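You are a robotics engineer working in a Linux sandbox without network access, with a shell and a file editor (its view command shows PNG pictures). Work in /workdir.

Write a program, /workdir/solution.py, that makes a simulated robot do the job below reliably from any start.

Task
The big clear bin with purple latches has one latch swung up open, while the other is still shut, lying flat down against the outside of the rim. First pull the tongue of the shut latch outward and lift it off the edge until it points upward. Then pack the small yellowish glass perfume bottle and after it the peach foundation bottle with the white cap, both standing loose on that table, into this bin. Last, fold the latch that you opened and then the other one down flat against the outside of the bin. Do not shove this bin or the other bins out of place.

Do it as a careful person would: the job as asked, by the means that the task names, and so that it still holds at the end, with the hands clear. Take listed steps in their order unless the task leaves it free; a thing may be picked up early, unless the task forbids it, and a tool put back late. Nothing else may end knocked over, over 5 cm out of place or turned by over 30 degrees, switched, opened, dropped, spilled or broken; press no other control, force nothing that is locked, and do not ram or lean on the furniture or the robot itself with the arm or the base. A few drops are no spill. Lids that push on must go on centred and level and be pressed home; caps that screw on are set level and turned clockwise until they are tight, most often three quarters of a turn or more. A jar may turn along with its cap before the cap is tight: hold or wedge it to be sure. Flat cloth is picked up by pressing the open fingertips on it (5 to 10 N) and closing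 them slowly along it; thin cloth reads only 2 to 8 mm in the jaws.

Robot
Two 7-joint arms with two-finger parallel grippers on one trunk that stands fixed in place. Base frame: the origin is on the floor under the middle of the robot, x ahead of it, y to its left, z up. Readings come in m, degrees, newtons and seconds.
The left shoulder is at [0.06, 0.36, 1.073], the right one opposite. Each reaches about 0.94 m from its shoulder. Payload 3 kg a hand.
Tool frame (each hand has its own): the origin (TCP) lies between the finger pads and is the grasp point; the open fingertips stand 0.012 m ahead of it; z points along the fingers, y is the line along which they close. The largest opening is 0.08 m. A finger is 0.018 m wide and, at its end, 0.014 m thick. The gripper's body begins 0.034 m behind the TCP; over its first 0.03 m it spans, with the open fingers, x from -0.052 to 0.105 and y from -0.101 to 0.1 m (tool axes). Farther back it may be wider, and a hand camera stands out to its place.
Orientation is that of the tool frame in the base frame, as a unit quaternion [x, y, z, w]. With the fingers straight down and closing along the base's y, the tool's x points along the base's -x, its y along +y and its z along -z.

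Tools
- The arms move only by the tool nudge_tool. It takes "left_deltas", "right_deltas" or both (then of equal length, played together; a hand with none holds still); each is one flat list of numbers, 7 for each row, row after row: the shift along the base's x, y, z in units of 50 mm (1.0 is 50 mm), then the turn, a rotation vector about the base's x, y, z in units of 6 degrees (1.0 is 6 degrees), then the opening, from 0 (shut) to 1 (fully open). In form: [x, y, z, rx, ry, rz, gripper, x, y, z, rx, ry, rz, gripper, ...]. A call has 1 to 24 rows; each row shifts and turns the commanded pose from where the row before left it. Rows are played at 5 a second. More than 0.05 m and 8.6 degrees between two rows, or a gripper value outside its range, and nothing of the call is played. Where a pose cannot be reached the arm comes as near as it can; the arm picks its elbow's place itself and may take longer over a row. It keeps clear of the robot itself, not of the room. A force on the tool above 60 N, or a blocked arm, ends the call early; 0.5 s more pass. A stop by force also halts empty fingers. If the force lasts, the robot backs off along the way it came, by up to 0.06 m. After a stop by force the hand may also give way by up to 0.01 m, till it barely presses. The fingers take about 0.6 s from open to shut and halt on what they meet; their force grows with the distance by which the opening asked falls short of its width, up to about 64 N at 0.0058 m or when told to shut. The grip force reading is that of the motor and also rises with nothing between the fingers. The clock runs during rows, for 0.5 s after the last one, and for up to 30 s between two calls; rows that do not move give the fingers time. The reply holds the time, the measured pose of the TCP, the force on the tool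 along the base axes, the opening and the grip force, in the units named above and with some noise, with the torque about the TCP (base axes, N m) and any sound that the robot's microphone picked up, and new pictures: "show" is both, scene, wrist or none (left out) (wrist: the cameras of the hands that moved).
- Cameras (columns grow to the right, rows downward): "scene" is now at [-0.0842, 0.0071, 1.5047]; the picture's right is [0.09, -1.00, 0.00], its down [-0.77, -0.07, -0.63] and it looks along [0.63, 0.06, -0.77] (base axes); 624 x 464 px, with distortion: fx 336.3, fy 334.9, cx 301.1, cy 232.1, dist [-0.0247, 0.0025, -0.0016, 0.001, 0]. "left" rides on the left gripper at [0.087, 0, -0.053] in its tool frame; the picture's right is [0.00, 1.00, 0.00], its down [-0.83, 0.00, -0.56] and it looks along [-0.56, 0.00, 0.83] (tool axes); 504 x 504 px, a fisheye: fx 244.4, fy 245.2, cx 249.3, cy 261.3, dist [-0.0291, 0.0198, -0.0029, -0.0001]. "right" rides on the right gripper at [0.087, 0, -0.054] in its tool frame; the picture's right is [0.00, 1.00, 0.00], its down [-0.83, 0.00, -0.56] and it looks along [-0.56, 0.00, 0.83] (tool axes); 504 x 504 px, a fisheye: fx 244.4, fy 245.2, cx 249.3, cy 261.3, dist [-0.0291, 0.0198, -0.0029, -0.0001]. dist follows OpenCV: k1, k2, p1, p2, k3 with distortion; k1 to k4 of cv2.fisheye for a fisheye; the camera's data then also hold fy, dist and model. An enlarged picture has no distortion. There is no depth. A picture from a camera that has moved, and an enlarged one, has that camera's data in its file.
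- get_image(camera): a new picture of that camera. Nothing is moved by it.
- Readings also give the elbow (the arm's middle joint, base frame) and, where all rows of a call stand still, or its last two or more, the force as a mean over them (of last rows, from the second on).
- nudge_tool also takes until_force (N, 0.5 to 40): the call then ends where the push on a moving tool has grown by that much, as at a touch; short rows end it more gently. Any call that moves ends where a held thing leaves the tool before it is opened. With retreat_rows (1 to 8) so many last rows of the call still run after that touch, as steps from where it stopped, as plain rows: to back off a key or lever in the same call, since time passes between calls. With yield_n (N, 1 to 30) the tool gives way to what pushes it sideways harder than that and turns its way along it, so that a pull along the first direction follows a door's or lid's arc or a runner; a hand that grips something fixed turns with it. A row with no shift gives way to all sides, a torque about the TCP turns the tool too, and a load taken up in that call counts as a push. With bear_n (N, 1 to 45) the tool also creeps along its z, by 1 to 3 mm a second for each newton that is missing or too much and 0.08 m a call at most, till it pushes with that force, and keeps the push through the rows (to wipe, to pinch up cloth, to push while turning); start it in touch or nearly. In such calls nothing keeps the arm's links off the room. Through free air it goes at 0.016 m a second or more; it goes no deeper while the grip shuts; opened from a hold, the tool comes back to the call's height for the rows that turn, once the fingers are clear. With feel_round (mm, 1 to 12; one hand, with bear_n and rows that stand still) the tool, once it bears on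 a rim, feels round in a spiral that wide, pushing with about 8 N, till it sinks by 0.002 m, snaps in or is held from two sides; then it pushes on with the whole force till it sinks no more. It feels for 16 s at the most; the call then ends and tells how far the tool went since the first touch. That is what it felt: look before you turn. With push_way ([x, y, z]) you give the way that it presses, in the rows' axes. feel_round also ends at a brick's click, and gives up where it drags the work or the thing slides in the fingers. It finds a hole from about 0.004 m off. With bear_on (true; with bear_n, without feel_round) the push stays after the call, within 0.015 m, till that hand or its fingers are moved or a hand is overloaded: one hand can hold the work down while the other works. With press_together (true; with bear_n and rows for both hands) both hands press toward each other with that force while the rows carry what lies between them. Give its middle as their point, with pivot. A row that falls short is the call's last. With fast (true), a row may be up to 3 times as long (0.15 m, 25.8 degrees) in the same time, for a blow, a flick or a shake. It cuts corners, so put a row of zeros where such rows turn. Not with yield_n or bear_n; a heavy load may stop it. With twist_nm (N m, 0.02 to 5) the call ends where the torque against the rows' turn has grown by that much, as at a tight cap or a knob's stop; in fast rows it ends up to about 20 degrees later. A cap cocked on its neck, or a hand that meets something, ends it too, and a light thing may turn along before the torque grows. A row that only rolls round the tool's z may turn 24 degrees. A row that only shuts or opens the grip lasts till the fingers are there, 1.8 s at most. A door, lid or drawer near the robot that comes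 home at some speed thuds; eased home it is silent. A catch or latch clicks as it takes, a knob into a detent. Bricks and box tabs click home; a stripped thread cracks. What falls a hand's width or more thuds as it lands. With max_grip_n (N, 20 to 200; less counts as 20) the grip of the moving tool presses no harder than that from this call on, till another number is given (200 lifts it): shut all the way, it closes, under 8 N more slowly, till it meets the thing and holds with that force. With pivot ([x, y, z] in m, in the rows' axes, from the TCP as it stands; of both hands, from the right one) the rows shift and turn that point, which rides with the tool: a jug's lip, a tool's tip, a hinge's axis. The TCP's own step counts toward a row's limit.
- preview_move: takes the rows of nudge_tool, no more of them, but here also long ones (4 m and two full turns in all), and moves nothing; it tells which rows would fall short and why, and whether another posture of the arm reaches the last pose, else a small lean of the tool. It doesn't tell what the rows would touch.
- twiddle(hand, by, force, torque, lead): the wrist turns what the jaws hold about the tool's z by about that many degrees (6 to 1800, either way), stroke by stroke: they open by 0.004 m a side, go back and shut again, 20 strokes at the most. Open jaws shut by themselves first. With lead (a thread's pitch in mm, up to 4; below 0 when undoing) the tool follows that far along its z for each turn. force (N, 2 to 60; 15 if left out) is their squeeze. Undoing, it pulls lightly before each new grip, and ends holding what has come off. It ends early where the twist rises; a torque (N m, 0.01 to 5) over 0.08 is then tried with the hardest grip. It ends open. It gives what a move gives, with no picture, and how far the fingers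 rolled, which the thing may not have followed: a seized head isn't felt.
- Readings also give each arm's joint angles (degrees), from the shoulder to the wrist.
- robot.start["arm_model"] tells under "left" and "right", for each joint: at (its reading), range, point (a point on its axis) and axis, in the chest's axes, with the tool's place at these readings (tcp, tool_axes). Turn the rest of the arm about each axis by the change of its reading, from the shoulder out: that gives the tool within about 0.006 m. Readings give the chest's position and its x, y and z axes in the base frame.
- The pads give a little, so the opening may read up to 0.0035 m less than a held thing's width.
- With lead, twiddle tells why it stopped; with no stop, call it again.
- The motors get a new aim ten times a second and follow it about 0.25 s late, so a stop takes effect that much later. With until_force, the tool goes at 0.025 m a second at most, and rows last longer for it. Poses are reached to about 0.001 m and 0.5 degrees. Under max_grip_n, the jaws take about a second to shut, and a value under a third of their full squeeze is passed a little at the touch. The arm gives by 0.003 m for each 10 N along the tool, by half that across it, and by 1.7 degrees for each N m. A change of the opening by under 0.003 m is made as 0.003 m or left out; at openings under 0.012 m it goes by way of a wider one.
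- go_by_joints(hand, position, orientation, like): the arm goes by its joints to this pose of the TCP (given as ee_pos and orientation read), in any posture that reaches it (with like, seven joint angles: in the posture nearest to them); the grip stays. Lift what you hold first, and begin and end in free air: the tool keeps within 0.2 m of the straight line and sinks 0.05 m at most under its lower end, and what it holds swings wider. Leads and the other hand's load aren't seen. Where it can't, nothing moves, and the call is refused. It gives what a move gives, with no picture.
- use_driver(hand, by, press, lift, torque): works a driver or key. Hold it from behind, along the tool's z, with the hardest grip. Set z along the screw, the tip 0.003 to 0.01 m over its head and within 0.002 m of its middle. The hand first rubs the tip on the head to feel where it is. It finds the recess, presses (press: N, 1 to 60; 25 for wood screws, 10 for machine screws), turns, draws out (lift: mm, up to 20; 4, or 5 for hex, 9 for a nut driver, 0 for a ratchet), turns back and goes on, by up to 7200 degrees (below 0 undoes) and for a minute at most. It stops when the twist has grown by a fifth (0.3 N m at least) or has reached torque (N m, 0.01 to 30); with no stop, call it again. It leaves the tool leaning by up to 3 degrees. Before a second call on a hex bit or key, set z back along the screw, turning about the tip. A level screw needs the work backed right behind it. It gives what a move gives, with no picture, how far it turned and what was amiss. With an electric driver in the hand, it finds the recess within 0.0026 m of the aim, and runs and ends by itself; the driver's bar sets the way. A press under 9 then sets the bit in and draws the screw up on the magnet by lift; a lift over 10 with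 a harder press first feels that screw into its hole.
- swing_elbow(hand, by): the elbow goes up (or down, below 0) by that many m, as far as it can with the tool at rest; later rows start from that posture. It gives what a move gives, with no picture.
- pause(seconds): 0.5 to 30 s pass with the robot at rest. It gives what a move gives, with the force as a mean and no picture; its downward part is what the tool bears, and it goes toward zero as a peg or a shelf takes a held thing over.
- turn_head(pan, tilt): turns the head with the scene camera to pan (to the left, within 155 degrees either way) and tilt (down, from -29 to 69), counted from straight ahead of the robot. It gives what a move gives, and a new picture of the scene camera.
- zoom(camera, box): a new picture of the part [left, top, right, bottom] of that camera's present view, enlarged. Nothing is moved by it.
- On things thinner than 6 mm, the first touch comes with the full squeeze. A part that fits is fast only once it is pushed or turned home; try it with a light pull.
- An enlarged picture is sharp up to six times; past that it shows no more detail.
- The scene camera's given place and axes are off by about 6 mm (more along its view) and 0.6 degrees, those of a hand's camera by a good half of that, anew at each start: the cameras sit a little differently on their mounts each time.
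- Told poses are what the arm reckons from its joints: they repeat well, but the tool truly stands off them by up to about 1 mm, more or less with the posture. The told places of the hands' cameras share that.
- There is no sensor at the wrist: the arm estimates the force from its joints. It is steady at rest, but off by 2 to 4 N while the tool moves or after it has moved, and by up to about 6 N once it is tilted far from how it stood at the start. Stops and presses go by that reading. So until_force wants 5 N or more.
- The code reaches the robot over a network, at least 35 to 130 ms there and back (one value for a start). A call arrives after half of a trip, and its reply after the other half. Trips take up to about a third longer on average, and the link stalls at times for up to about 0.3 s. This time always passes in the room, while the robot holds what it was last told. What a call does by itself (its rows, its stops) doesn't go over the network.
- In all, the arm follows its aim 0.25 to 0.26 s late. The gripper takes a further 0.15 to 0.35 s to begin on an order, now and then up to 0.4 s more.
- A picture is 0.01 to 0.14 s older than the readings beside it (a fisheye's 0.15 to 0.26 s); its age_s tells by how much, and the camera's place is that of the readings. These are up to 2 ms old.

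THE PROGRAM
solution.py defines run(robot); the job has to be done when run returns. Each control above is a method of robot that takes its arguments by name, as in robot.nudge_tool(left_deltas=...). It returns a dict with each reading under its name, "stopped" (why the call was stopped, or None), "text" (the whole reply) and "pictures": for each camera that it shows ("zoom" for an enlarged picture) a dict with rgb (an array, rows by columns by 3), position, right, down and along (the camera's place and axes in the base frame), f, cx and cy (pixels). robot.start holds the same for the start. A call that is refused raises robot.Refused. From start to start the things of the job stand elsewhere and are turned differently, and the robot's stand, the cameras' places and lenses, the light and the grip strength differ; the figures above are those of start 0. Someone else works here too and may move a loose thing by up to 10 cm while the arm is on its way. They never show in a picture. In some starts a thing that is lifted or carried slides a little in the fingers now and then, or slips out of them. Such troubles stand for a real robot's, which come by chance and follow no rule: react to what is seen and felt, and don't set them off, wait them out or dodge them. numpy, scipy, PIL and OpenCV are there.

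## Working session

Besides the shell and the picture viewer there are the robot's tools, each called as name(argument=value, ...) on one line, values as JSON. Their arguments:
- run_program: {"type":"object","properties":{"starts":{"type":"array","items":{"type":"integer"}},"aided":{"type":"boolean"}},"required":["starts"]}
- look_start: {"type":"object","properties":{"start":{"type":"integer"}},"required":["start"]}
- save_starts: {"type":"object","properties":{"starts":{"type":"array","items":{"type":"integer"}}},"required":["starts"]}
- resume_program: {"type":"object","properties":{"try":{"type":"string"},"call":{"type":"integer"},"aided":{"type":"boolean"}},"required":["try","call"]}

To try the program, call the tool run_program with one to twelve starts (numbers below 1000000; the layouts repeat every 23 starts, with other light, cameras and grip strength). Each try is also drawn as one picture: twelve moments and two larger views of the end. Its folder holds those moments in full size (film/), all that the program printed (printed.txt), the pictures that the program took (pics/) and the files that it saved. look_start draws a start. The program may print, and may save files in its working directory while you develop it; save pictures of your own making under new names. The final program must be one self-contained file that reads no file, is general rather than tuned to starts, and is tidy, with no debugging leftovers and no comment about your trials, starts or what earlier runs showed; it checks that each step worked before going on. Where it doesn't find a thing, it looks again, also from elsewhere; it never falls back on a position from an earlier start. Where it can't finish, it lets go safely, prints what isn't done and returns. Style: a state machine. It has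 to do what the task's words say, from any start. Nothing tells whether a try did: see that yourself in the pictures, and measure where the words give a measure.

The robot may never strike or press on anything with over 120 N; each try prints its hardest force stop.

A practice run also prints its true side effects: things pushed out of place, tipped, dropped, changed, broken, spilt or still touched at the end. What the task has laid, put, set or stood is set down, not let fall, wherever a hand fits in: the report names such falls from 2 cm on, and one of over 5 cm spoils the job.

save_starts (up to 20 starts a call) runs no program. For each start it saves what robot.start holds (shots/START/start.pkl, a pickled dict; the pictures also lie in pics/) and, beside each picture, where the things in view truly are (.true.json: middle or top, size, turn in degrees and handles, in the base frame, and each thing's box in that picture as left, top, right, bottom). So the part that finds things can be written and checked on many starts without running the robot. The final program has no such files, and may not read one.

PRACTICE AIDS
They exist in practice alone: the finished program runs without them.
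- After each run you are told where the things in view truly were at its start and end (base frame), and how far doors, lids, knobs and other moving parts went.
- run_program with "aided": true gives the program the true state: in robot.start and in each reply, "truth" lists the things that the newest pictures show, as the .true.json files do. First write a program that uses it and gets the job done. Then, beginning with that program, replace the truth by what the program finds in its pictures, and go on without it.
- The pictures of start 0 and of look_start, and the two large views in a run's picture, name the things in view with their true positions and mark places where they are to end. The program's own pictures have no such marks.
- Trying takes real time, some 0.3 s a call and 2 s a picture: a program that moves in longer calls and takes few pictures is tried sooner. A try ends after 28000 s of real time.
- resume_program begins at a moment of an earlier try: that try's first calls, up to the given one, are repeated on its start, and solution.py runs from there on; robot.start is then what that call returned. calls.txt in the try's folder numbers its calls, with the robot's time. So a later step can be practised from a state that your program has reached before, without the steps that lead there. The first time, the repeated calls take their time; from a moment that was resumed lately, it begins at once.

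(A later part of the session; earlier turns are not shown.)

```bash
cd /workdir && cat src/a_base.py src/b_picture.py src/d_table.py src/e_bin.py
```

```text
"""Open the bin's shut latch, pack two bottles into the bin, fold both latches down."""
from collections import Counter
from dataclasses import dataclass, replace
from enum import Enum, auto
from functools import partial
from itertools import islice, product

import cv2
import numpy as np
from scipy.optimize import least_squares
from scipy.spatial.distance import cdist
from scipy.spatial.transform import Rotation

UP = np.array([0.0, 0.0, 1.0])
MM = 0.001

# The bin and its latches.
HINGE_SPAN = 0.376       # from one hinge to the other
HINGE_HEIGHT = 0.177     # over the table
RIM_HEIGHT = 0.180
RIM_WIDTH = 0.014        # from the hinge to the rim's inner edge
RIM_OVERHANG = 0.035     # over the foot of the wall, at most
BIN_HALF = np.array([0.1285, 0.185])
LATCH_HALF_WIDTH = 0.045
TONGUE_LENGTH = 0.0223
TONGUE_RADIUS = 0.00185
BARREL_RADIUS = 0.00285
CARTON_HALF = np.array([0.0675, 0.026])
CLUTTER_HEIGHT = 0.13    # of the other bins with what is in them
CLUTTER_FLARE = 0.04     # how far their rims may stand out over what looks like bare table

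# The hand.
MAX_OPENING = 0.08
BOTTLE_OPENING = 0.06    # around a bottle
SNUG_OPENING = 0.048     # around the top of its cap, where room is short
FINGERTIP = 0.012        # ahead of the TCP


class Trouble(Exception):
    """A step did not work out."""


# ---------------------------------------------------------------- geometry

def unit(v):
    v = np.asarray(v, float)
    return v / np.linalg.norm(v, axis=-1, keepdims=True)


def turn(axis, degrees):
    return Rotation.from_rotvec(unit(axis) * degrees, degrees=True).as_matrix()


def level(v):
    return np.asarray(v, float) * [1, 1, 0]


def heading(degrees):
    angle = np.radians(degrees)
    return np.stack([np.cos(angle), np.sin(angle), 0 * angle], -1)


def bearing(v):
    return float(np.degrees(np.arctan2(v[1], v[0])))


def count_near(points, others, radius):
    """For each of the points: how many of the others lie within a radius of it, seen from above."""
    return (cdist(level(points), level(np.reshape(others, (-1, 3)))) < radius).sum(1)


def hand_down(ahead, lean=0.0):
    """Tool axes with the fingers down and the camera looking toward `ahead`; `lean` points them that way."""
    x = -unit(level(ahead))
    y = np.cross(-UP, x)
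    return turn(y, -lean) @ np.column_stack([x, y, -UP])


def swung(pose, about, axis, degrees):
    """The pose, turned about an axis through a point."""
    spin = turn(axis, degrees)
    return about + spin @ (pose[0] - about), spin @ pose[1]


def raised(pose, height):
    """The pose, moved up to a height if it is under it."""
    place, axes = pose
    return place + max(height - place[2], 0) * UP, axes


def shifted(pose, by):
    return pose[0] + by, pose[1]


def lifted(pose, by):
    return shifted(pose, by * UP)


def spin_between(first, last):
    """The rotation vector, in degrees, from one pose to another."""
    return Rotation.from_matrix(last[1] @ first[1].T).as_rotvec(degrees=True)


def poses_between(first, last, count):
    spin = spin_between(first, last)
    return [(first[0] + share * (last[0] - first[0]),
             Rotation.from_rotvec(share * spin, degrees=True).as_matrix() @ first[1])
            for share in np.linspace(0, 1, count)]


# ---------------------------------------------------------------- pictures

class Picture:
    """A picture with its camera. `mount` (shift, rotation vector) corrects the camera's told pose."""

    def __init__(self, data, mount=np.zeros(6)):
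        self.rgb = data['rgb'].astype(np.float32)
        self.focal = np.array([data['f'], data.get('fy', data['f'])])
        self.centre = np.array([data['cx'], data['cy']])
        self.dist = np.asarray(data.get('dist', np.zeros(5)), float)
        self.fisheye = data.get('model') == 'fisheye'
        self.told_eye = np.asarray(data['position'], float)
        self.told_axes = unit([data['right'], data['down'], data['along']]).T
        self.eye, self.axes = self.pose(mount)

    def pose(self, mount):
        return (self.told_eye + self.told_axes @ mount[:3],
                self.told_axes @ Rotation.from_rotvec(mount[3:]).as_matrix())

    def project(self, points):
        """Pixels of points (..., 3); far outside the picture for those the lens cannot see."""
        x, y, z = np.moveaxis((np.asarray(points) - self.eye) @ self.axes, -1, 0)
        r = np.hypot(x, y) + 1e-12
        angle, k = np.arctan2(r, z), self.dist
        if self.fisheye:
            bent = angle * np.polyval([k[3], k[2], k[1], k[0], 1], angle ** 2)
        else:
            slope = np.tan(np.minimum(angle, 1.2))
            bent = slope * np.polyval([k[4], k[1], k[0], 1], slope ** 2)
        pixels = np.stack([x, y], -1) * (bent / r)[..., None] * self.focal + self.centre
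        return np.where((angle < 1.1)[..., None], pixels, -1000.0)

    def local_rays(self, pixels):
        """Directions of pixels (n, 2) in the camera's own axes."""
        matrix = np.array([[self.focal[0], 0, self.centre[0]], [0, self.focal[1], self.centre[1]], [0, 0, 1]])
        pixels = np.asarray(pixels, float).reshape(-1, 1, 2)
        if self.fisheye:
            flat = cv2.fisheye.undistortPoints(pixels, matrix, self.dist[:4])
        else:
            flat = cv2.undistortPoints(pixels, matrix, self.dist)
        return unit(np.column_stack([flat.reshape(-1, 2), np.ones(len(flat))]))

    def rays(self, pixels):
        return self.local_rays(pixels) @ self.axes.T

    def sample(self, layer, points, outside=0.0):
        """Values of a layer of this picture where the points (..., 3) appear."""
        x, y = np.moveaxis(self.project(points), -1, 0)
        seen = (x >= 0) & (y >= 0) & (x < layer.shape[1] - 1) & (y < layer.shape[0] - 1)
        x, y = np.where(seen, x, 0), np.where(seen, y, 0)
        i, j = y.astype(int), x.astype(int)
        fy, fx = y - i, x - j
        value = ((layer[i, j] * (1 - fx) + layer[i, j + 1] * fx) * (1 - fy)
                 + (layer[i + 1, j] * (1 - fx) + layer[i + 1, j + 1] * fx) * fy)
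        return np.where(seen, value, outside)

    def unobstructed(self):
        """A layer that is 1 where neither the lens's rim nor the gripper is in the picture."""
        offsets = (np.dstack(np.indices(self.rgb.shape[:2])[::-1]) - self.centre) / self.focal
        if not self.fisheye:
            return np.ones(offsets.shape[:2])
        between_fingers = np.abs(offsets[..., 0]) < 0.24
        return 1.0 * (np.linalg.norm(offsets, axis=2) < 0.95) * (offsets[..., 1] < 0.27 + 0.3 * between_fingers)

    def cast(self):
        """The typical red, green and blue of the picture, as shares of its green."""
        pixels = self.rgb[::4, ::4].reshape(-1, 3) + 6
        pixels = pixels[pixels.max(1) >= min(36, pixels.max())]
        return np.median(pixels / pixels[:, 1:2], axis=0)

    def tints(self, restore_highlights=False):
        """Layers of log(red / green), log(blue / green) and log(green)."""
        levels = cv2.GaussianBlur(self.rgb, (0, 0), 0.7) + 6
        if restore_highlights:
            levels = (-np.log1p(-(levels / 280) ** 2.2)) ** (1 / 2.2)
        red, green, blue = cv2.split(np.log(levels))
        return np.dstack([red - green, blue - green, green])


def blobs(mask, least_area):
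    """The connected parts of a mask, each as a mask of its own."""
    count, labels, stats, _ = cv2.connectedComponentsWithStats(mask.astype(np.uint8))
    return [labels == i for i in range(1, count) if stats[i, cv2.CC_STAT_AREA] >= least_area]


def centroid(mask):
    return np.array([columns.mean(), rows.mean()])


# ---------------------------------------------------------------- finding the bottles and free places

# Colours: ranges of log(red / green), log(blue / green) and log(green), against the table's.
TABLE_COLOUR = (-0.04, 0.04), (-0.08, 0.06), (-0.5, 0.3)
OLIVE = (-0.03, 0.18), (-0.6, -0.25), (0.0, 0.85)
LIT_OLIVE = (-0.03, 0.18), (-0.6, -0.22), (0.5, 1.45)
PEACH = (0.17, 0.42), (-0.25, -0.01), (0.2, 1.3)
LIT_PEACH = (0.14, 0.44), (-0.25, -0.01), (0.6, 1.55)
WHITE = (-0.14, 0.08), (-0.07, 0.22), (0.9, 3.0)
SILVER = (-0.09, 0.1), (-0.08, 0.2), (0.45, 3.0)
COLOUR_SLACK = 0.08, 0.08, 0.2


@dataclass(frozen=True)
class Kind:
    """What a bottle looks like. Heights count from its base."""
    name: str
    radius: float
    height: float
    band: tuple          # the coloured part: from, to, radius
    colours: tuple       # of that part: lying, when it faces the light, and standing
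    cap_from: float
    cap_colour: tuple
    grips: tuple         # where to hold it: safely, and at a pinch

    def on_its_cap(self):
        """What it looks like upside down, as it may stand after a fall."""
        low, high, radius = self.band
        lit = self.colours[0]
        return replace(self, band=(self.height - high, self.height - low, radius), colours=(lit, lit),
                       cap_from=self.height, cap_colour=lit)


PERFUME = Kind('perfume bottle', radius=0.0185, height=0.09, band=(0.004, 0.057, 0.015),
               colours=(LIT_OLIVE, OLIVE), cap_from=0.066, cap_colour=SILVER, grips=(0.065, 0.085))
FOUNDATION = Kind('foundation bottle', radius=0.0175, height=0.118, band=(0.0, 0.085, 0.0175),
                  colours=(LIT_PEACH, PEACH), cap_from=0.085, cap_colour=WHITE, grips=(0.1, 0.112))


@dataclass
class Bottle:
    kind: Kind
    base: np.ndarray
    axis: np.ndarray

    @property
    def standing(self):
        return bool(self.axis[2] > 0.5)

    @property
    def leaning(self):
        return bool(0.5 < self.axis[2] < 0.99)

    @property
    def middle(self):
        return self.base + self.axis * self.kind.height / 2


class TableView:
    """A picture whose colours are judged against the dark table's; `points` lie mostly on bare table."""

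    def __init__(self, picture, points):
        self.picture = picture
        self.sample = picture.sample
        self.usable = picture.unobstructed()
        tints = picture.tints(restore_highlights=True)
        points = points[self.sample(self.usable, points) > 0.99]
        seen = np.column_stack([self.sample(tints[..., i], points) for i in range(3)])
        if len(seen) < 30:
            seen = tints[self.usable > 0]
        dark = np.sort(seen[:, 2])[len(seen) // 5]
        self.tints = tints - np.median(seen[np.abs(seen[:, 2] - dark) < 0.25], axis=0)
        self.layers = {}

    def match(self, colour, points):
        """How well the picture shows a colour at the points, from 0 to 1."""
        if colour not in self.layers:
            low, high = np.transpose(colour)
            fits = np.minimum(self.tints - low, high - self.tints) / COLOUR_SLACK + 1
            self.layers[colour] = np.clip(fits, 0, 1).min(2) * self.usable
        return self.sample(self.layers[colour], points)


def grid(centre, half, step):
    steps = np.arange(-round(half / step), round(half / step) + 1) * step
    return centre + np.stack(np.broadcast_arrays(steps[:, None], steps, 0), -1)


def bottle_evidence(view, kind, bases, axes, on_table):
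    """For each trial place of a bottle: how well a view bears it out, and how much that view can tell."""
    low, high, radius = kind.band
    upright = bool(axes[0, 2] > 0.5)
    sight = view.picture.eye - (bases + axes * (low + high) / 2)
    distance = np.linalg.norm(sight, axis=1)
    blur = 0.001 + 0.006 * np.median(distance)
    side = np.cross(axes, unit(sight)) + 1e-9
    slant = np.linalg.norm(side, axis=1)
    frame = np.stack([axes, unit(side), np.cross(unit(side), axes)], 1)
    stretch = 1 / np.maximum(slant, 0.25)[:, None]
    slope = (unit(sight) * axes).sum(1)[:, None] * stretch

    def share(colour, part, fractions, offsets):
        """Mean match over points along a part of the bottle's outline, at offsets from its middle line."""
        fractions, offsets = np.reshape(fractions, (-1, 1, 1)), np.array(offsets)
        depth = np.sqrt(np.maximum(radius ** 2 - offsets ** 2, 0))
        first = low + np.minimum(2 * depth * slope, 0)
        last = np.clip(high + 2 * depth * slope, high, kind.cap_from)
        margin = blur * stretch
        start, stop = {'band': (first + margin, last - margin),
                       'past': (first - margin, last + margin),
                       'cap': (kind.cap_from, kind.height),
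                       'top': (kind.height, kind.height)}[part]
        if part == 'top':
            depth = depth * (1 - 2 * fractions)
        local = np.stack(np.broadcast_arrays(start + fractions * (stop - start), offsets, depth), -1)
        return view.match(colour, bases[:, None] + local @ frame).mean((0, 2))

    along = np.linspace(0, 1, 6)
    middle = (-radius / 2, 0, radius / 2)
    flanks = [sign * (radius + blur + np.array([0, 0.006])) for sign in (-1, 1)]
    colour = kind.colours[upright]
    inside = share(colour, 'band', along, (0.0025 - radius, *middle, radius - 0.0025))
    beside = np.maximum(*(share(colour, 'band', along, flank) for flank in flanks))
    past = share(colour, 'past', (0, 1), middle)
    cap = share(kind.cap_colour, 'top' if upright else 'cap', (0.2, 0.5, 0.8), middle)
    score = (inside - 0.8 * beside - 0.35 * past) * (0.55 + 0.45 * cap)
    if on_table:
        bare = np.maximum(*(share(TABLE_COLOUR, 'band', along[:3], 1.4 * flank) for flank in flanks))
        score *= 0.4 + 0.6 * bare
    ends = bases[:, None] + np.array([[low], [high]]) * axes[:, None]
    weight = view.sample(view.usable, ends).min(1) * np.clip(2.5 * slant - 0.4, 0, 1) / distance
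    return score, weight


def bottle_scores(views, kind, bases, axes, on_table=True):
    scores, weights = np.swapaxes([bottle_evidence(view, kind, bases, axes, on_table) for view in views], 0, 1)
    return (scores * weights).sum(0) / (weights.sum(0) + 0.3)


def fit_bottle(views, kind, places, on_table, tilt):
    """The base and axis that suit the views best, for a bottle that is tilted by some degrees, and their score."""
    middle, upright = np.mean(kind.band[:2]), tilt < 60
    across, up = np.sin(np.radians(tilt)), np.cos(np.radians(tilt))

    def poses(trials):
        """Bases and axes for rows of x, y and bearing."""
        feet, ways = np.column_stack([trials[:, :2], np.full(len(trials), places[0, 2])]), heading(trials[:, 2])
        return feet + across * (kind.radius * UP - middle * ways), across * ways + up * UP

    def best(trials):
        scores = bottle_scores(views, kind, *poses(trials), on_table)
        return trials[np.argmax(scores)], scores.max()

    middles = places + (up * middle + across * kind.radius) * UP
    likely = sum(view.match(kind.colours[upright], middles) for view in views)
    if on_table:
        ring = middles[:, None] + 0.035 * heading(np.arange(0, 360, 45))
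        near = likely > 0.3
        likely[near] *= 0.2 + sum(view.match(TABLE_COLOUR, ring[near]).mean(1) for view in views)
    picked = places[np.argsort(-likely)[:300 if tilt else 1500]]
    bearings = range(0, 360, 15) if tilt else [0]
    trial, score = best(np.array([(*place[:2], b) for place in picked for b in bearings]))
    for step in (0.002, 0.0007):
        shifts = grid(np.zeros(3), 3 * step, step).reshape(-1, 3)
        spins = np.arange(-3, 4) * step * 1500 if tilt else [0]
        trial, score = best(np.vstack([trial + shifts + spin * UP for spin in spins]))
    (base,), (axis,) = poses(trial[None])
    return base, axis, score


def find_bottle(views, kind, places, on_table=True, standing=(True, False)):
    """The bottle of a kind, standing or lying at one of the places, and how sure that is (up to 1)."""
    stances = [(kind, 0, 0.0) if upright else (kind, 90, 0.05) for upright in standing]
    if on_table and len(views) > 1:
        stances += [(kind.on_its_cap(), 0, 0.15), (kind, 22, 0.15), (kind, 35, 0.15), (kind, 50, 0.15)]
    found, sure, best = None, 0.0, 0.0
    for looks, tilt, handicap in stances:
        base, axis, score = fit_bottle(views, looks, places, on_table, tilt)
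        if score - handicap > best:
            found, sure, best = Bottle(kind, base, axis), score, score - handicap
        if handicap and sure > 0.5:
            break
    return found, sure


class TableMap:
    """Where the table has been seen to be bare."""

    CELL = 0.01

    def __init__(self, around):
        self.around = around
        self.cells = grid(around, 1.0, self.CELL)
        self.bare = np.zeros(self.cells.shape[:2], np.uint8)

    def view(self, picture):
        known = self.cells[self.room() > 0.03]
        return TableView(picture, known if len(known) > 100 else grid(self.around, 0.25, self.CELL).reshape(-1, 3))

    def add(self, view):
        bare = (view.match(TABLE_COLOUR, self.cells) > 0.6).astype(np.uint8)
        self.bare |= cv2.morphologyEx(bare, cv2.MORPH_OPEN, np.ones((4, 4)))

    def at(self, layer, points):
        """Values of a layer of this map under the points (..., 3)."""
        index = np.round((points - self.cells[0, 0])[..., :2] / self.CELL).astype(int).clip(0, len(layer) - 1)
        return layer[index[..., 0], index[..., 1]]

    def clutter(self):
        """Cells that belong to anything wider than a bottle, or lie off the table."""
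        wide = cv2.morphologyEx(1 - self.bare, cv2.MORPH_OPEN, np.ones((7, 7)))
        return 1 - max(blobs(wide == 0, 100), key=np.sum, default=wide == 0).astype(np.uint8)

    def room(self):
        """For each cell, how far the bare table extends around it; below 0, how far off the bare table is."""
        clutter = self.clutter()
        inside, outside = (cv2.distanceTransform(mask, cv2.DIST_L2, 5) for mask in (1 - clutter, clutter))
        return (inside - outside) * self.CELL

    def obstacles(self):
        """Points in the bins that border on the bare table, which are wider at the top.

        What has no table between itself and the robot is not a bin, but the air before the table's edge.
        """
        room = self.room()
        inward = -unit(level(self.cells))
        air = ~np.any([self.at(room, self.cells + far * inward) > 0 for far in np.arange(0, 0.3, 0.02)], axis=0)
        apart = cv2.distanceTransform(((room > 0) | air).astype(np.uint8), cv2.DIST_L2, 5) * self.CELL
        return np.vstack([self.cells[(apart <= share * CLUTTER_FLARE) & (room > -0.07)] + share * CLUTTER_HEIGHT * UP
                          for share in np.linspace(0.2, 1, 5)])


def find_cartons(pictures, centre, axes):
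    """Level places to stand a bottle on, the best first: the tops of the flat pale cartons in the bin.

    The far carton comes first, being harder to get at. Of a carton's ends, only that toward the wall counts:
    the other may overhang what the carton lies on.
    """
    step = 0.002
    u, v = (np.arange(0.01 - half, half - 0.01, step) for half in BIN_HALF)
    floor = centre + u[:, None, None] * axes[:, 0] + v[:, None] * axes[:, 1]

    def paleness(picture, height):
        green = picture.sample(picture.rgb[..., 1], floor + height * UP)
        usual, bright = np.percentile(green, [50, 93])
        return np.clip(2.5 * (green - usual) / (bright - usual + 1) - 0.75, 0, 1)

    heights = np.arange(0.01, 0.075, 0.003)
    stacks = [np.array([paleness(picture, height) for picture in pictures]) for height in heights]
    index = np.argmax([stack.min(0).sum() / (stack.max(0).sum() + 1) for stack in stacks])
    pale = stacks[index].min(0).astype(np.float32)

    offsets = grid(np.zeros(3), 0.08, step)
    bearings = np.arange(0, 180, 3)
    fits = []
    for degrees in bearings:
        beyond = (np.abs(offsets @ turn(UP, degrees))[..., :2] - CARTON_HALF).max(2)
        face, edge, surround = beyond < 0, (beyond < 0) & (beyond > -0.008), (beyond > 0) & (beyond < 0.008)
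        kernel = 0.5 * face / face.sum() + 0.5 * edge / edge.sum() - 0.7 * surround / surround.sum()
        fits.append(cv2.filter2D(pale, -1, kernel, borderType=cv2.BORDER_CONSTANT))
    fits, middles, ends = np.array(fits), [], []
    while fits.max() > 0.55:
        k, i, j = np.unravel_index(np.argmax(fits), fits.shape)
        middle, carton_axes = floor[i, j] + heights[index] * UP, axes @ turn(UP, bearings[k])
        middles.append(middle)
        ends.append(middle + 0.04 * carton_axes[:, 0] * np.sign((middle - centre) @ carton_axes[:, 0]))
        fits[:, (np.abs((floor - middle) @ carton_axes[:, :2]) < 1.8 * CARTON_HALF).all(2)] = 0
    ahead = axes[:, 0] * np.sign(axes[:, 0] @ centre)
    return sorted(middles, key=lambda spot: -spot @ ahead) + ends


# ---------------------------------------------------------------- room for the hand

class Bin:
    """The big bin, placed by its latches: first the one that was shut, then the other."""

    def __init__(self, latches):
        self.latches = list(latches)

    @property
    def centre(self):
        """The middle of its floor, on the table."""
        return (self.latches[0].hinge + self.latches[1].hinge) / 2 - HINGE_HEIGHT * UP

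    @property
    def axes(self):
        along = unit(level(self.latches[1].hinge - self.latches[0].hinge))
        return np.column_stack([np.cross(along, UP), along, UP])

    def latch(self, index):
        """A latch, lined up with the bin's length."""
        return replace(self.latches[index], out=self.axes[:, 1] * (1 if index else -1))

    def gap(self, points):
        """How far points are outside its rim, seen from above."""
        return (np.abs((points - self.centre) @ self.axes[:, :2]) - BIN_HALF).max(-1)

    def covers(self, points, margin=0.0):
        return self.gap(points) < margin

    def outward(self, point):
        """The way out from the wall nearest to a point."""
        local = (point - self.centre) @ self.axes[:, :2]
        wall = np.argmax(np.abs(local) - BIN_HALF)
        return np.sign(local[wall]) * self.axes[:, wall]

    def obstacles(self):
        """Points on the walls, outside and inside, and on the latches."""
        square = np.linspace(-1, 1, 40)
        outline = np.array([(s, t)[::order] for s in square for t in (-1, 1) for order in (1, -1)])
        rings = [np.column_stack([outline * (BIN_HALF - inset), np.full(len(outline), RIM_HEIGHT - depth)])
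                 for depth in np.arange(0, 0.17, 0.02) for inset in (0, RIM_WIDTH + 0.06 * depth)]
        tongues = [latch.tongue(radius) + along * latch.ahead for latch in self.latches
                   for radius in (0, TONGUE_LENGTH) for along in np.linspace(-1, 1, 10) * LATCH_HALF_WIDTH]
        return np.vstack([self.centre + np.vstack(rings) @ self.axes.T, tongues])


def bottle_obstacles(bottle):
    frame = np.linalg.svd(bottle.axis[None])[2]
    ring = bottle.kind.radius * heading(np.arange(0, 360, 45))[:, :2] @ frame[1:]
    return np.vstack([bottle.base + height * bottle.axis + ring for height in np.linspace(0, bottle.kind.height, 8)])


def hand_boxes():
    """The hand, opened for a bottle, as boxes in the tool's axes: from and to along x, y and z."""
    gap = BOTTLE_OPENING / 2
    boxes = [(-0.025, 0.025, -0.102, 0.102, -0.11, -0.034),     # body
             (-0.052, 0.105, -0.035, 0.035, -0.085, -0.046),    # camera and its counterweight
             (-0.05, 0.05, -0.095, 0.095, -0.15, -0.107),       # flange
             (-0.11, 0.11, -0.11, 0.11, -0.28, -0.148)]         # wrist
    for sign in (-1, 1):
        boxes += [(-0.01, 0.01, *sorted([sign * gap, sign * (gap + 0.015)]), -0.01, FINGERTIP),
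                  (-0.012, 0.012, *sorted([sign * gap, sign * (gap + 0.03)]), -0.034, -0.01)]
    return np.reshape(boxes, (-1, 3, 2))


def clearance(pose, points):
    """How far the hand at a pose is from the nearest of the points; below 0 if one is inside it."""
    place, axes = pose
    local, boxes = (points - place) @ axes, hand_boxes()
    local = local[((local > boxes.min((0, 2)) - 0.03) & (local < boxes.max((0, 2)) + 0.03)).all(1)]
    beyond = np.abs(local[:, None] - boxes.mean(2)) - np.ptp(boxes, axis=2) / 2
    distances = np.linalg.norm(np.maximum(beyond, 0), axis=2) + np.minimum(beyond.max(2), 0)
    return distances.min(initial=0.03)
```

```bash
cd /workdir && cat src/g_arm.py src/h_plan.py
```

```text
# ---------------------------------------------------------------- moving an arm

class Arm:
    """One arm. A pose is a pair: the TCP's place and the tool's axes as the columns of a matrix."""

    ROWS_PER_CALL = 24
    REACH_MARGIN = 0.018
    MOST_FOLDED = 0.38

    def __init__(self, robot, side):
        self.robot, self.side = robot, side
        self.mount = None
        self.read(robot.start)
        self.aim = self.pose
        self.opening = min(self.width, MAX_OPENING)
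        self.camera = (robot.start['pictures'][side]['position'] - self.pose[0]) @ self.pose[1]

        model = robot.start['arm_model'][side]
        joints, finger_axis = np.array(model['point']), np.array(model['tool_axes'][2])
        self.shoulder = robot.start['chest position'] + joints[0] @ np.array(robot.start['chest axes'])
        self.length = np.linalg.norm(joints[3] - joints[0]) + np.linalg.norm(joints[5] - joints[3])
        wrist_to_tcp = np.array(model['tcp']) - joints[5]
        self.wrist_back = wrist_to_tcp @ finger_axis
        self.wrist_aside = np.linalg.norm(np.cross(wrist_to_tcp, finger_axis))
        self.rest = self.shoulder + [0.24, 0.26 * np.sign(self.shoulder[1]), 0.15], hand_down([1, 0, 0])

    def read(self, reply):
        self.reply = reply
        self.pose = (np.array(reply[f'{self.side}_ee_pos'], float),
                     Rotation.from_quat(reply[f'{self.side}_orientation']).as_matrix())
        self.width = reply[f'{self.side}_width']

    def toward(self, point, swing=0.0):
        """The level direction from the shoulder to a point, turned by some degrees."""
        return heading(bearing(point - self.shoulder) + swing)

    def spare_reach(self, pose):
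        """How far the arm is from being stretched at a pose."""
        place, axes = pose
        flange = (place - self.wrist_back * axes[:, 2] - self.shoulder) @ axes
        return self.length - np.hypot(flange[2], np.hypot(*flange[:2]) - self.wrist_aside)

    def reaches(self, *poses):
        return all(self.spare_reach(pose) >= self.REACH_MARGIN for pose in poses)

    def is_cramped(self, pose):
        """Whether the wrist comes so near the shoulder that the elbow may have to give way to the side."""
        return self.spare_reach(pose) > self.MOST_FOLDED

    def leaned(self, pose, about, most=40):
        """The pose, swung about a point toward the shoulder as far as it takes to reach it."""
        axis = np.cross(pose[1][:, 2], about - self.shoulder)
        poses = [swung(pose, about, axis, degrees) for degrees in range(0, most + 1, 5)]
        return next((pose for pose in poses if self.spare_reach(pose) > 0.025), poses[-1])

    def drawn_in(self, pose):
        """The pose, shifted toward the shoulder as far as it takes to reach it."""
        place, axes = pose
        for _ in range(4):
            place = place - max(self.REACH_MARGIN + 0.001 - self.spare_reach((place, axes)), 0) * self.toward(place)
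        return place, axes

    def view_of(self, target, distance, slope, swing):
        """A pose whose camera sees a target along a line `slope` degrees off the vertical."""
        ahead = self.toward(target, swing)
        axes = hand_down(ahead, max(slope - 28, 0))
        eye = target + distance * (np.cos(np.radians(slope)) * UP - np.sin(np.radians(slope)) * ahead)
        return self.drawn_in((eye - axes @ self.camera, axes))

    def swing_of(self, pose):
        """How far a pose turns the hand from looking away from the shoulder, within what the wrist allows."""
        place, axes = pose
        return (bearing(-axes[:, 0]) - bearing(place - self.shoulder) + 115) % 360 - 115

    def route(self, pose, height, start=None):
        """Poses that lead up to a height, across, and down to a pose, without winding up the wrist."""
        ends = raised(start or self.aim, height), raised(pose, height)
        first, last = (self.drawn_in(self.leaned(end, end[0], 20)) for end in ends)
        swings = self.swing_of(first), self.swing_of(last)
        if np.ptp(swings) < 100:
            return [first, last, pose]
        midway = (first[0] + last[0]) / 2
        return [first, self.drawn_in((midway, hand_down(self.toward(midway, np.mean(swings))))), last, pose]

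    def rows(self, poses, step, swing):
        rows = []
        for before, after in zip([self.aim, *poses], poses):
            shift, spin = after[0] - before[0], spin_between(before, after)
            count = int(np.ceil(max(np.linalg.norm(shift) / step, np.linalg.norm(spin) / swing, 1e-6)))
            rows += [[*shift / count / 0.05, *spin / count / 6, self.opening / MAX_OPENING]] * count
        return rows

    def deltas(self, rows):
        return {f'{self.side}_deltas': [float(value) for row in rows for value in row]}

    def can_follow(self, poses):
        if not self.reaches(*poses):
            return False
        try:
            reply = self.robot.preview_move(**self.deltas(self.rows(poses, 0.25, 60)))
        except self.robot.Refused:
            return False
        return 'fall short' not in reply['text']

    def follow(self, poses, step=0.04, swing=8.0, settle=0, **options):
        """Go through the poses. False if the move was stopped or fell short."""
        rows = self.rows(poses, step, swing) + [[0] * 6 + [self.opening / MAX_OPENING]] * settle
        for first in range(0, len(rows), self.ROWS_PER_CALL):
            self.read(self.robot.nudge_tool(**self.deltas(rows[first:first + self.ROWS_PER_CALL]), **options))
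            if self.reply['stopped'] or 'out of reach' in self.reply['text']:
                self.aim = self.pose
                return False
        self.aim = poses[-1]
        return True

    def go(self, *poses, **options):
        """Go through poses where nothing should stop the hand."""
        if not self.follow(poses, **options):
            raise self.stoppage()

    def stoppage(self):
        return Trouble(f'the {self.side} hand did not get through: {self.reply["stopped"] or "out of reach"}')

    def arrive(self, *poses, **options):
        """Go through poses in free air, and count further moves from where the hand is measured to be."""
        self.go(*poses, settle=2, **options)
        self.aim = self.pose

    def is_tangled(self):
        """Whether the shoulder, the upper arm or the forearm has rolled by over a quarter turn."""
        return np.abs(self.reply[f'{self.side}_joint angles'][:5:2]).max() > 90

    def untangle(self):
        """Go to rest by the joints, in the posture that the arm began with."""
        place, axes = self.rest
        self.read(self.robot.go_by_joints(hand=self.side, position=place.tolist(),
                                          orientation=Rotation.from_matrix(axes).as_quat().tolist(),
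                                          like=self.robot.start[f'{self.side}_joint angles']))
        self.aim = self.pose

    def jaws(self, opening, **options):
        self.opening = float(np.clip(opening, 0, MAX_OPENING))
        self.follow([self.aim], settle=2, **options)

    def look(self):
        data = self.robot.get_image(camera=self.side)['pictures'][self.side]
        return Picture(data) if self.mount is None else Picture(data, self.mount)


def shift_together(robot, shifts):
    """Shift both hands at once, slowly."""
    deltas = {}
    for arm, shift in shifts.items():
        step = np.linalg.norm(shift) / (Arm.ROWS_PER_CALL - 0.5)
        deltas.update(arm.deltas(arm.rows([shifted(arm.aim, shift)], step, 1)))
    reply = robot.nudge_tool(**deltas)
    for arm in shifts:
        arm.read(reply)
        arm.aim = arm.pose


# ---------------------------------------------------------------- planning the bottles' moves

SWINGS = sorted(range(-105, 151, 15), key=abs)
APPROACH = 0.05          # the hand comes down onto a bottle, and with one, from so far over it
SLIDE = 0.035            # how far a bottle may slide down in the fingers
STAND_UP_LEAN = 45       # the hand leans back by this to take a lying bottle, and as far ahead to stand it up
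STROKE = 0.07            # how far a bottle is drawn over the table at a time
RAKE_POSTURES = (40, 0.039), (20, 0.022)     # the hand's lean, and the TCP's height over the table
PULL_POSTURE = 50, 0.025                     # the hand's lean, and the TCP's depth under the bottle's top


@dataclass(frozen=True)
class Grip:
    """How a bottle sits in a hand, as it is when the bottle rests on something."""
    arm: Arm
    kind: Kind
    along: float         # from the bottle's base to the TCP
    lean: float
    points: int          # where the cap points: 0 up, 1 the way the camera looks, -1 back

    @property
    def opening(self):
        return SNUG_OPENING if self.along == self.kind.grips[1] else BOTTLE_OPENING

    def pose(self, spot, way):
        height = self.kind.radius + 0.002 if self.points else self.along
        return spot + height * UP, hand_down(way, self.lean)

    def bottle(self, spot, way):
        if not self.points:
            return Bottle(self.kind, spot, UP)
        return Bottle(self.kind, spot + self.kind.radius * UP - self.along * self.points * way, self.points * way)

    def spine(self, pose):
        """Points along the bottle's axis when the hand is at a pose."""
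        spot, way = np.zeros(3), heading(0)
        (place, axes), bottle = self.pose(spot, way), self.bottle(spot, way)
        heights = np.linspace(self.kind.radius, self.kind.height - self.kind.radius, 5)
        return pose[0] + (bottle.base + np.outer(heights, bottle.axis) - place) @ axes @ pose[1].T


@dataclass
class Move:
    """Take a bottle with the hand at one pose and set it down at another."""
    grip: Grip
    grasp: tuple
    target: tuple
    result: Bottle


@dataclass
class Stroke:
    """Draw a bottle over the table: a lying one with the shut fingertips behind it, a standing one in the jaws."""
    arm: Arm
    start: tuple
    back: np.ndarray     # the side that the hand comes from
    draw: np.ndarray     # how far and which way it moves

    @property
    def entry(self):
        """Where the hand comes down, clear of the rim that the bottle may be under."""
        return shifted(self.start, RIM_OVERHANG * self.back + 0.03 * UP)


def cheapest_first(options):
    """The things from pairs of cost and thing, in the order of their costs."""
    return [thing for _, thing in sorted(options, key=lambda option: option[0])]


class Planner:
    """Works out how a loose bottle gets into the bin, one move at a time.

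    A bottle goes in upright. So a lying one is stood up on the table first, after raking it into the open
    and turning it if need be; and one that the packing hand cannot take is first set where it can.
    """

    def __init__(self, arms, big_bin, table, bin_spots, others, blocked, tried_spots):
        self.arms, self.bin, self.table, self.blocked = arms, big_bin, table, blocked
        self.tried_spots = tried_spots
        self.others = np.vstack([np.empty((0, 3)), *map(bottle_obstacles, others)])
        self.bin_spots = [spot for spot in bin_spots if self.gap_to_others(spot[None])[0] > 0.028]
        self.known = np.vstack([big_bin.obstacles(), self.others])
        guessed = table.obstacles()
        self.guessed = guessed[~big_bin.covers(guessed, 0.03)]
        self.table_room = table.room()
        self.stowings, self.waysides = {}, {}

    def gap_to_others(self, spots):
        return cdist(spots[:, :2], self.others[:, :2]).min(1, initial=1.0)

    def all_grasps(self, arm, bottle):
        """Grips, each with the pose that takes it and how awkward that is. The jaws straighten a twist."""
        kind = bottle.kind
        if bottle.leaning:
            return
        if bottle.standing:
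            for along, twist, lean, swing in product(kind.grips, (0, -12, 12), (0, 12, 24, 40), SWINGS):
                grip, way = Grip(arm, kind, along, lean, 0), arm.toward(bottle.base, swing)
                pose = grip.pose(bottle.base, way)
                awkward = 600 * (along - kind.grips[0]) + 0.6 * abs(twist) + 0.4 * lean + 0.03 * abs(swing)
                yield grip, swung(pose, pose[0], way, twist), awkward
            return
        for twist, points, lean, along in product((0, -25, 25), (1, -1), (-STAND_UP_LEAN, -20, 0, 20),
                                                  (kind.grips[0], kind.height / 2, 0.025)):
            grip, way = Grip(arm, kind, along, lean, points), turn(UP, twist) @ (points * bottle.axis)
            spot = bottle.base + along * bottle.axis - kind.radius * UP
            pose, far_back = grip.pose(spot, way), lean == -STAND_UP_LEAN
            under_palm = kind.height - along if lean * points < 0 else along
            if abs(lean) * under_palm > 1.2 or (far_back and (way @ arm.toward(spot) > 0.3 or arm.is_cramped(pose))):
                continue
            if far_back and points == 1:
                yield replace(grip, lean=STAND_UP_LEAN, points=0), pose, 0.3 * abs(twist)
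            else:
                yield grip, pose, 40 + 0.3 * abs(twist) + 0.1 * abs(lean) + 100 * abs(along - kind.height / 2)

    def room(self, arm, pose):
        """The hand's gaps to what is known and to what is guessed; None if it cannot come down to the pose."""
        if not arm.reaches(pose, lifted(pose, APPROACH)):
            return None
        known = clearance(pose, self.known)
        return (known, clearance(pose, self.guessed)) if known > 0.005 else None

    def is_roomy(self, arm, pose):
        return min(self.room(arm, pose) or [0]) > 0.005

    def room_behind_fingers(self, pose):
        backs = np.array(list(product((-0.01, 0.01), (-0.045, 0.045), [-0.02])))
        return self.room_at(pose[0] + backs @ pose[1].T).min(initial=CLUTTER_FLARE)

    def was_blocked(self, pose):
        return any(np.linalg.norm(level(pose[0] - stop[0])) < 0.02 and pose[0][2] < stop[0][2] + 0.002
                   and np.linalg.norm(spin_between(stop, pose)) < 20 for stop in self.blocked)

    def grasps(self, bottle):
        """Grips with their poses, the best first: those with room to spare, and those that may meet a bin."""
        clear, doubtful = [], []
        for arm in self.arms:
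            for grip, pose, awkward in self.all_grasps(arm, bottle):
                gaps = self.room(arm, pose)
                if not gaps or self.was_blocked(pose):
                    continue
                merit = min(gaps[0], 0.015) + 2 * min(gaps[1], 0.01) + min(arm.spare_reach(pose), 0.1) / 20
                cost = awkward * MM - merit
                if gaps[1] > 0:
                    clear.append((cost, (grip, pose)))
                else:
                    doubtful.append(((grip.opening, cost - self.room_behind_fingers(pose)), (grip, pose)))
        return cheapest_first(clear), cheapest_first(doubtful)

    def set_downs(self, grip, spot):
        """Poses that rest the bottle on a spot, each with the bottle as it then is; the roomiest first."""
        options = []
        for swing in SWINGS:
            way = grip.arm.toward(spot, swing)
            pose = grip.pose(spot, way)
            gap = min(self.room(grip.arm, lifted(pose, 0.003)) or [0])
            if gap > 0.005:
                options.append((0.03 * MM * abs(swing) - min(gap, 0.02), (pose, grip.bottle(spot, way))))
        return cheapest_first(options)

    def into_bin(self, grip):
        if grip not in self.stowings:
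            firm = not grip.points and grip.along == grip.kind.grips[0] and grip.lean < 30
            options = (self.set_downs(grip, spot) for spot in self.bin_spots if firm)
            self.stowings[grip] = next(filter(None, options), [])[:3]
        return self.stowings[grip]

    def room_at(self, spots):
        """How far the bare table extends around each of the spots."""
        return np.min([self.table.at(self.table_room, spots), self.gap_to_others(spots), self.bin.gap(spots)], axis=0)

    def free_spots(self):
        spots = self.table.cells[::2, ::2].reshape(-1, 3)
        return spots[self.room_at(spots) > 0.055]

    def comfort(self, spots, arms):
        """How well each of the spots suits one of the arms, for room and for reach."""
        spare = [max(arm.spare_reach((spot + 0.15 * UP, hand_down(arm.toward(spot)))) for arm in arms)
                 for spot in spots]
        return np.minimum(self.room_at(spots), 0.14) + 2 * np.minimum(spare, 0.035)

    def is_further(self, bottle):
        """Whether a standing bottle can go straight into the bin, or a lying one be stood up."""
        return any((self.into_bin(grip) if bottle.standing else not grip.points) and self.is_roomy(arm, pose)
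                   and arm.spare_reach(lifted(pose, APPROACH)) > arm.REACH_MARGIN + 0.005
                   for arm in self.arms for grip, pose, awkward in self.all_grasps(arm, bottle)
                   if awkward < (13 if bottle.standing else 1))

    def onto_table(self, grip):
        """Set-downs on the table that bring the bottle further, on untried spots for choice."""
        if grip not in self.waysides:
            spots = self.free_spots()
            packer = min(self.arms, key=lambda arm: np.linalg.norm(self.bin.centre - arm.shoulder))
            tried = count_near(spots, self.tried_spots[-2:], 0.05) > 0
            spots = spots[np.argsort(0.02 * tried - self.comfort(spots, [grip.arm if grip.points else packer]))]
            options = (option for spot in spots[:60] for option in self.set_downs(grip, spot)[:15 if grip.points else 1]
                       if self.is_further(option[1]))
            self.waysides[grip] = list(islice(options, 3))
            if not self.waysides[grip] and grip.lean == STAND_UP_LEAN:
                self.waysides[grip] = self.onto_best(grip, spots)
        return self.waysides[grip]

    def onto_best(self, grip, spots, merits=0.0):
        spots = spots[np.argsort(-merits - self.comfort(spots, [grip.arm]))]
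        return list(islice((option for spot in spots[:20] for option in self.set_downs(grip, spot)[:1]), 3))

    def remoteness(self, spots):
        return np.minimum(self.gap_to_others(spots), self.bin.gap(spots) - 0.1).clip(max=0.3)

    def out_of_the_way(self, bottle, grip):
        """Set-downs that bring a bottle well away from the other one and from the bin."""
        spots = self.free_spots()
        spots = spots[self.remoteness(spots) > self.remoteness(bottle.middle[None]) + 0.05]
        return self.onto_best(grip, spots, self.remoteness(spots) / 4)

    def moves(self, bottle, pack=True):
        """Moves that bring a bottle toward the bin, or without `pack` out of the way; the best first."""
        clear, doubtful = self.grasps(bottle)
        destinations = [self.into_bin, self.onto_table] if pack else [partial(self.out_of_the_way, bottle)]
        choices = [(grasp, destination) for destination in destinations for grasp in clear]
        if bottle.standing or not self.strokes(bottle):
            choices += product(doubtful, destinations)
        for (grip, pose), destination in choices:
            for target, result in destination(grip):
                yield Move(grip, pose, target, result)

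    def rakings(self, bottle):
        """Strokes that bring a lying bottle toward more room and reach, each with how awkward it is."""
        foot = bottle.middle - bottle.kind.radius * UP
        sides = np.outer((1, -1), np.cross(bottle.axis, UP))
        back = sides[np.argmax(self.comfort(foot + STROKE * sides, self.arms) + self.room_at(foot + STROKE * sides))]
        if self.table.at(self.table_room, foot + STROKE * back) < 0.015:
            return
        for arm, behind, along, veer, (lean, height) in product(
                self.arms, (0.033, 0.018, 0.003), (0, -0.035, 0.035), (0, -25, 25, -50, 50), RAKE_POSTURES):
            start = foot + along * bottle.axis - behind * back + height * UP, hand_down(turn(UP, veer) @ -back, lean)
            awkward = 200 * abs(along) + 0.1 * abs(veer) + 100 * height - 1000 * behind
            yield Stroke(arm, start, back, STROKE * back), awkward

    def pulls(self, bottle):
        """Strokes that bring a bottle away from the wall that it stands or leans at, each with how awkward it is."""
        lean, depth = PULL_POSTURE
        back = -unit(level(bottle.axis)) if bottle.leaning else self.bin.outward(bottle.base)
        place = bottle.base + (bottle.kind.height - depth) * bottle.axis + 0.004 * back
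        draws = STROKE * heading(bearing(back) + np.arange(-45, 46, 15))
        rooms = self.room_at(bottle.base + draws)
        if rooms.max() < 0.035:
            return
        for arm, veer in product(self.arms, (0, -7, 7, -14, 14)):
            start = place, hand_down(turn(UP, veer) @ -back, lean)
            yield Stroke(arm, start, back, draws[np.argmax(rooms)]), abs(veer)

    def strokes(self, bottle):
        """The strokes that there is room for, the best first."""
        options = []
        for stroke, awkward in self.pulls(bottle) if bottle.standing else self.rakings(bottle):
            gaps = stroke.arm.reaches(stroke.start) and self.room(stroke.arm, stroke.entry)
            if gaps and not self.was_blocked(stroke.entry):
                options.append((awkward * MM - 2 * min(gaps[1], 0.005), stroke))
        return cheapest_first(options)

    def carry(self, grip, start, target):
        """Poses that carry a held bottle to just over its target, no higher than need be."""
        points = np.vstack([self.known, self.guessed])

        def is_clear(pose):
            spine = np.vstack([grip.spine(pose), grip.spine(lifted(pose, -SLIDE))])
            return (spine[:, 2].min() > self.bin.centre[2] + grip.kind.radius and clearance(pose, points) > 0.008
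                    and cdist(spine, points).min() > grip.kind.radius + 0.008)

        above = lifted(target, APPROACH)
        for height in self.bin.centre[2] + np.arange(0.1, 0.35, 0.02):
            way = grip.arm.route(above, height, start)
            if all(is_clear(pose) for ends in zip(way, way[1:-1]) for pose in poses_between(*ends, 20)):
                break
        return way
```

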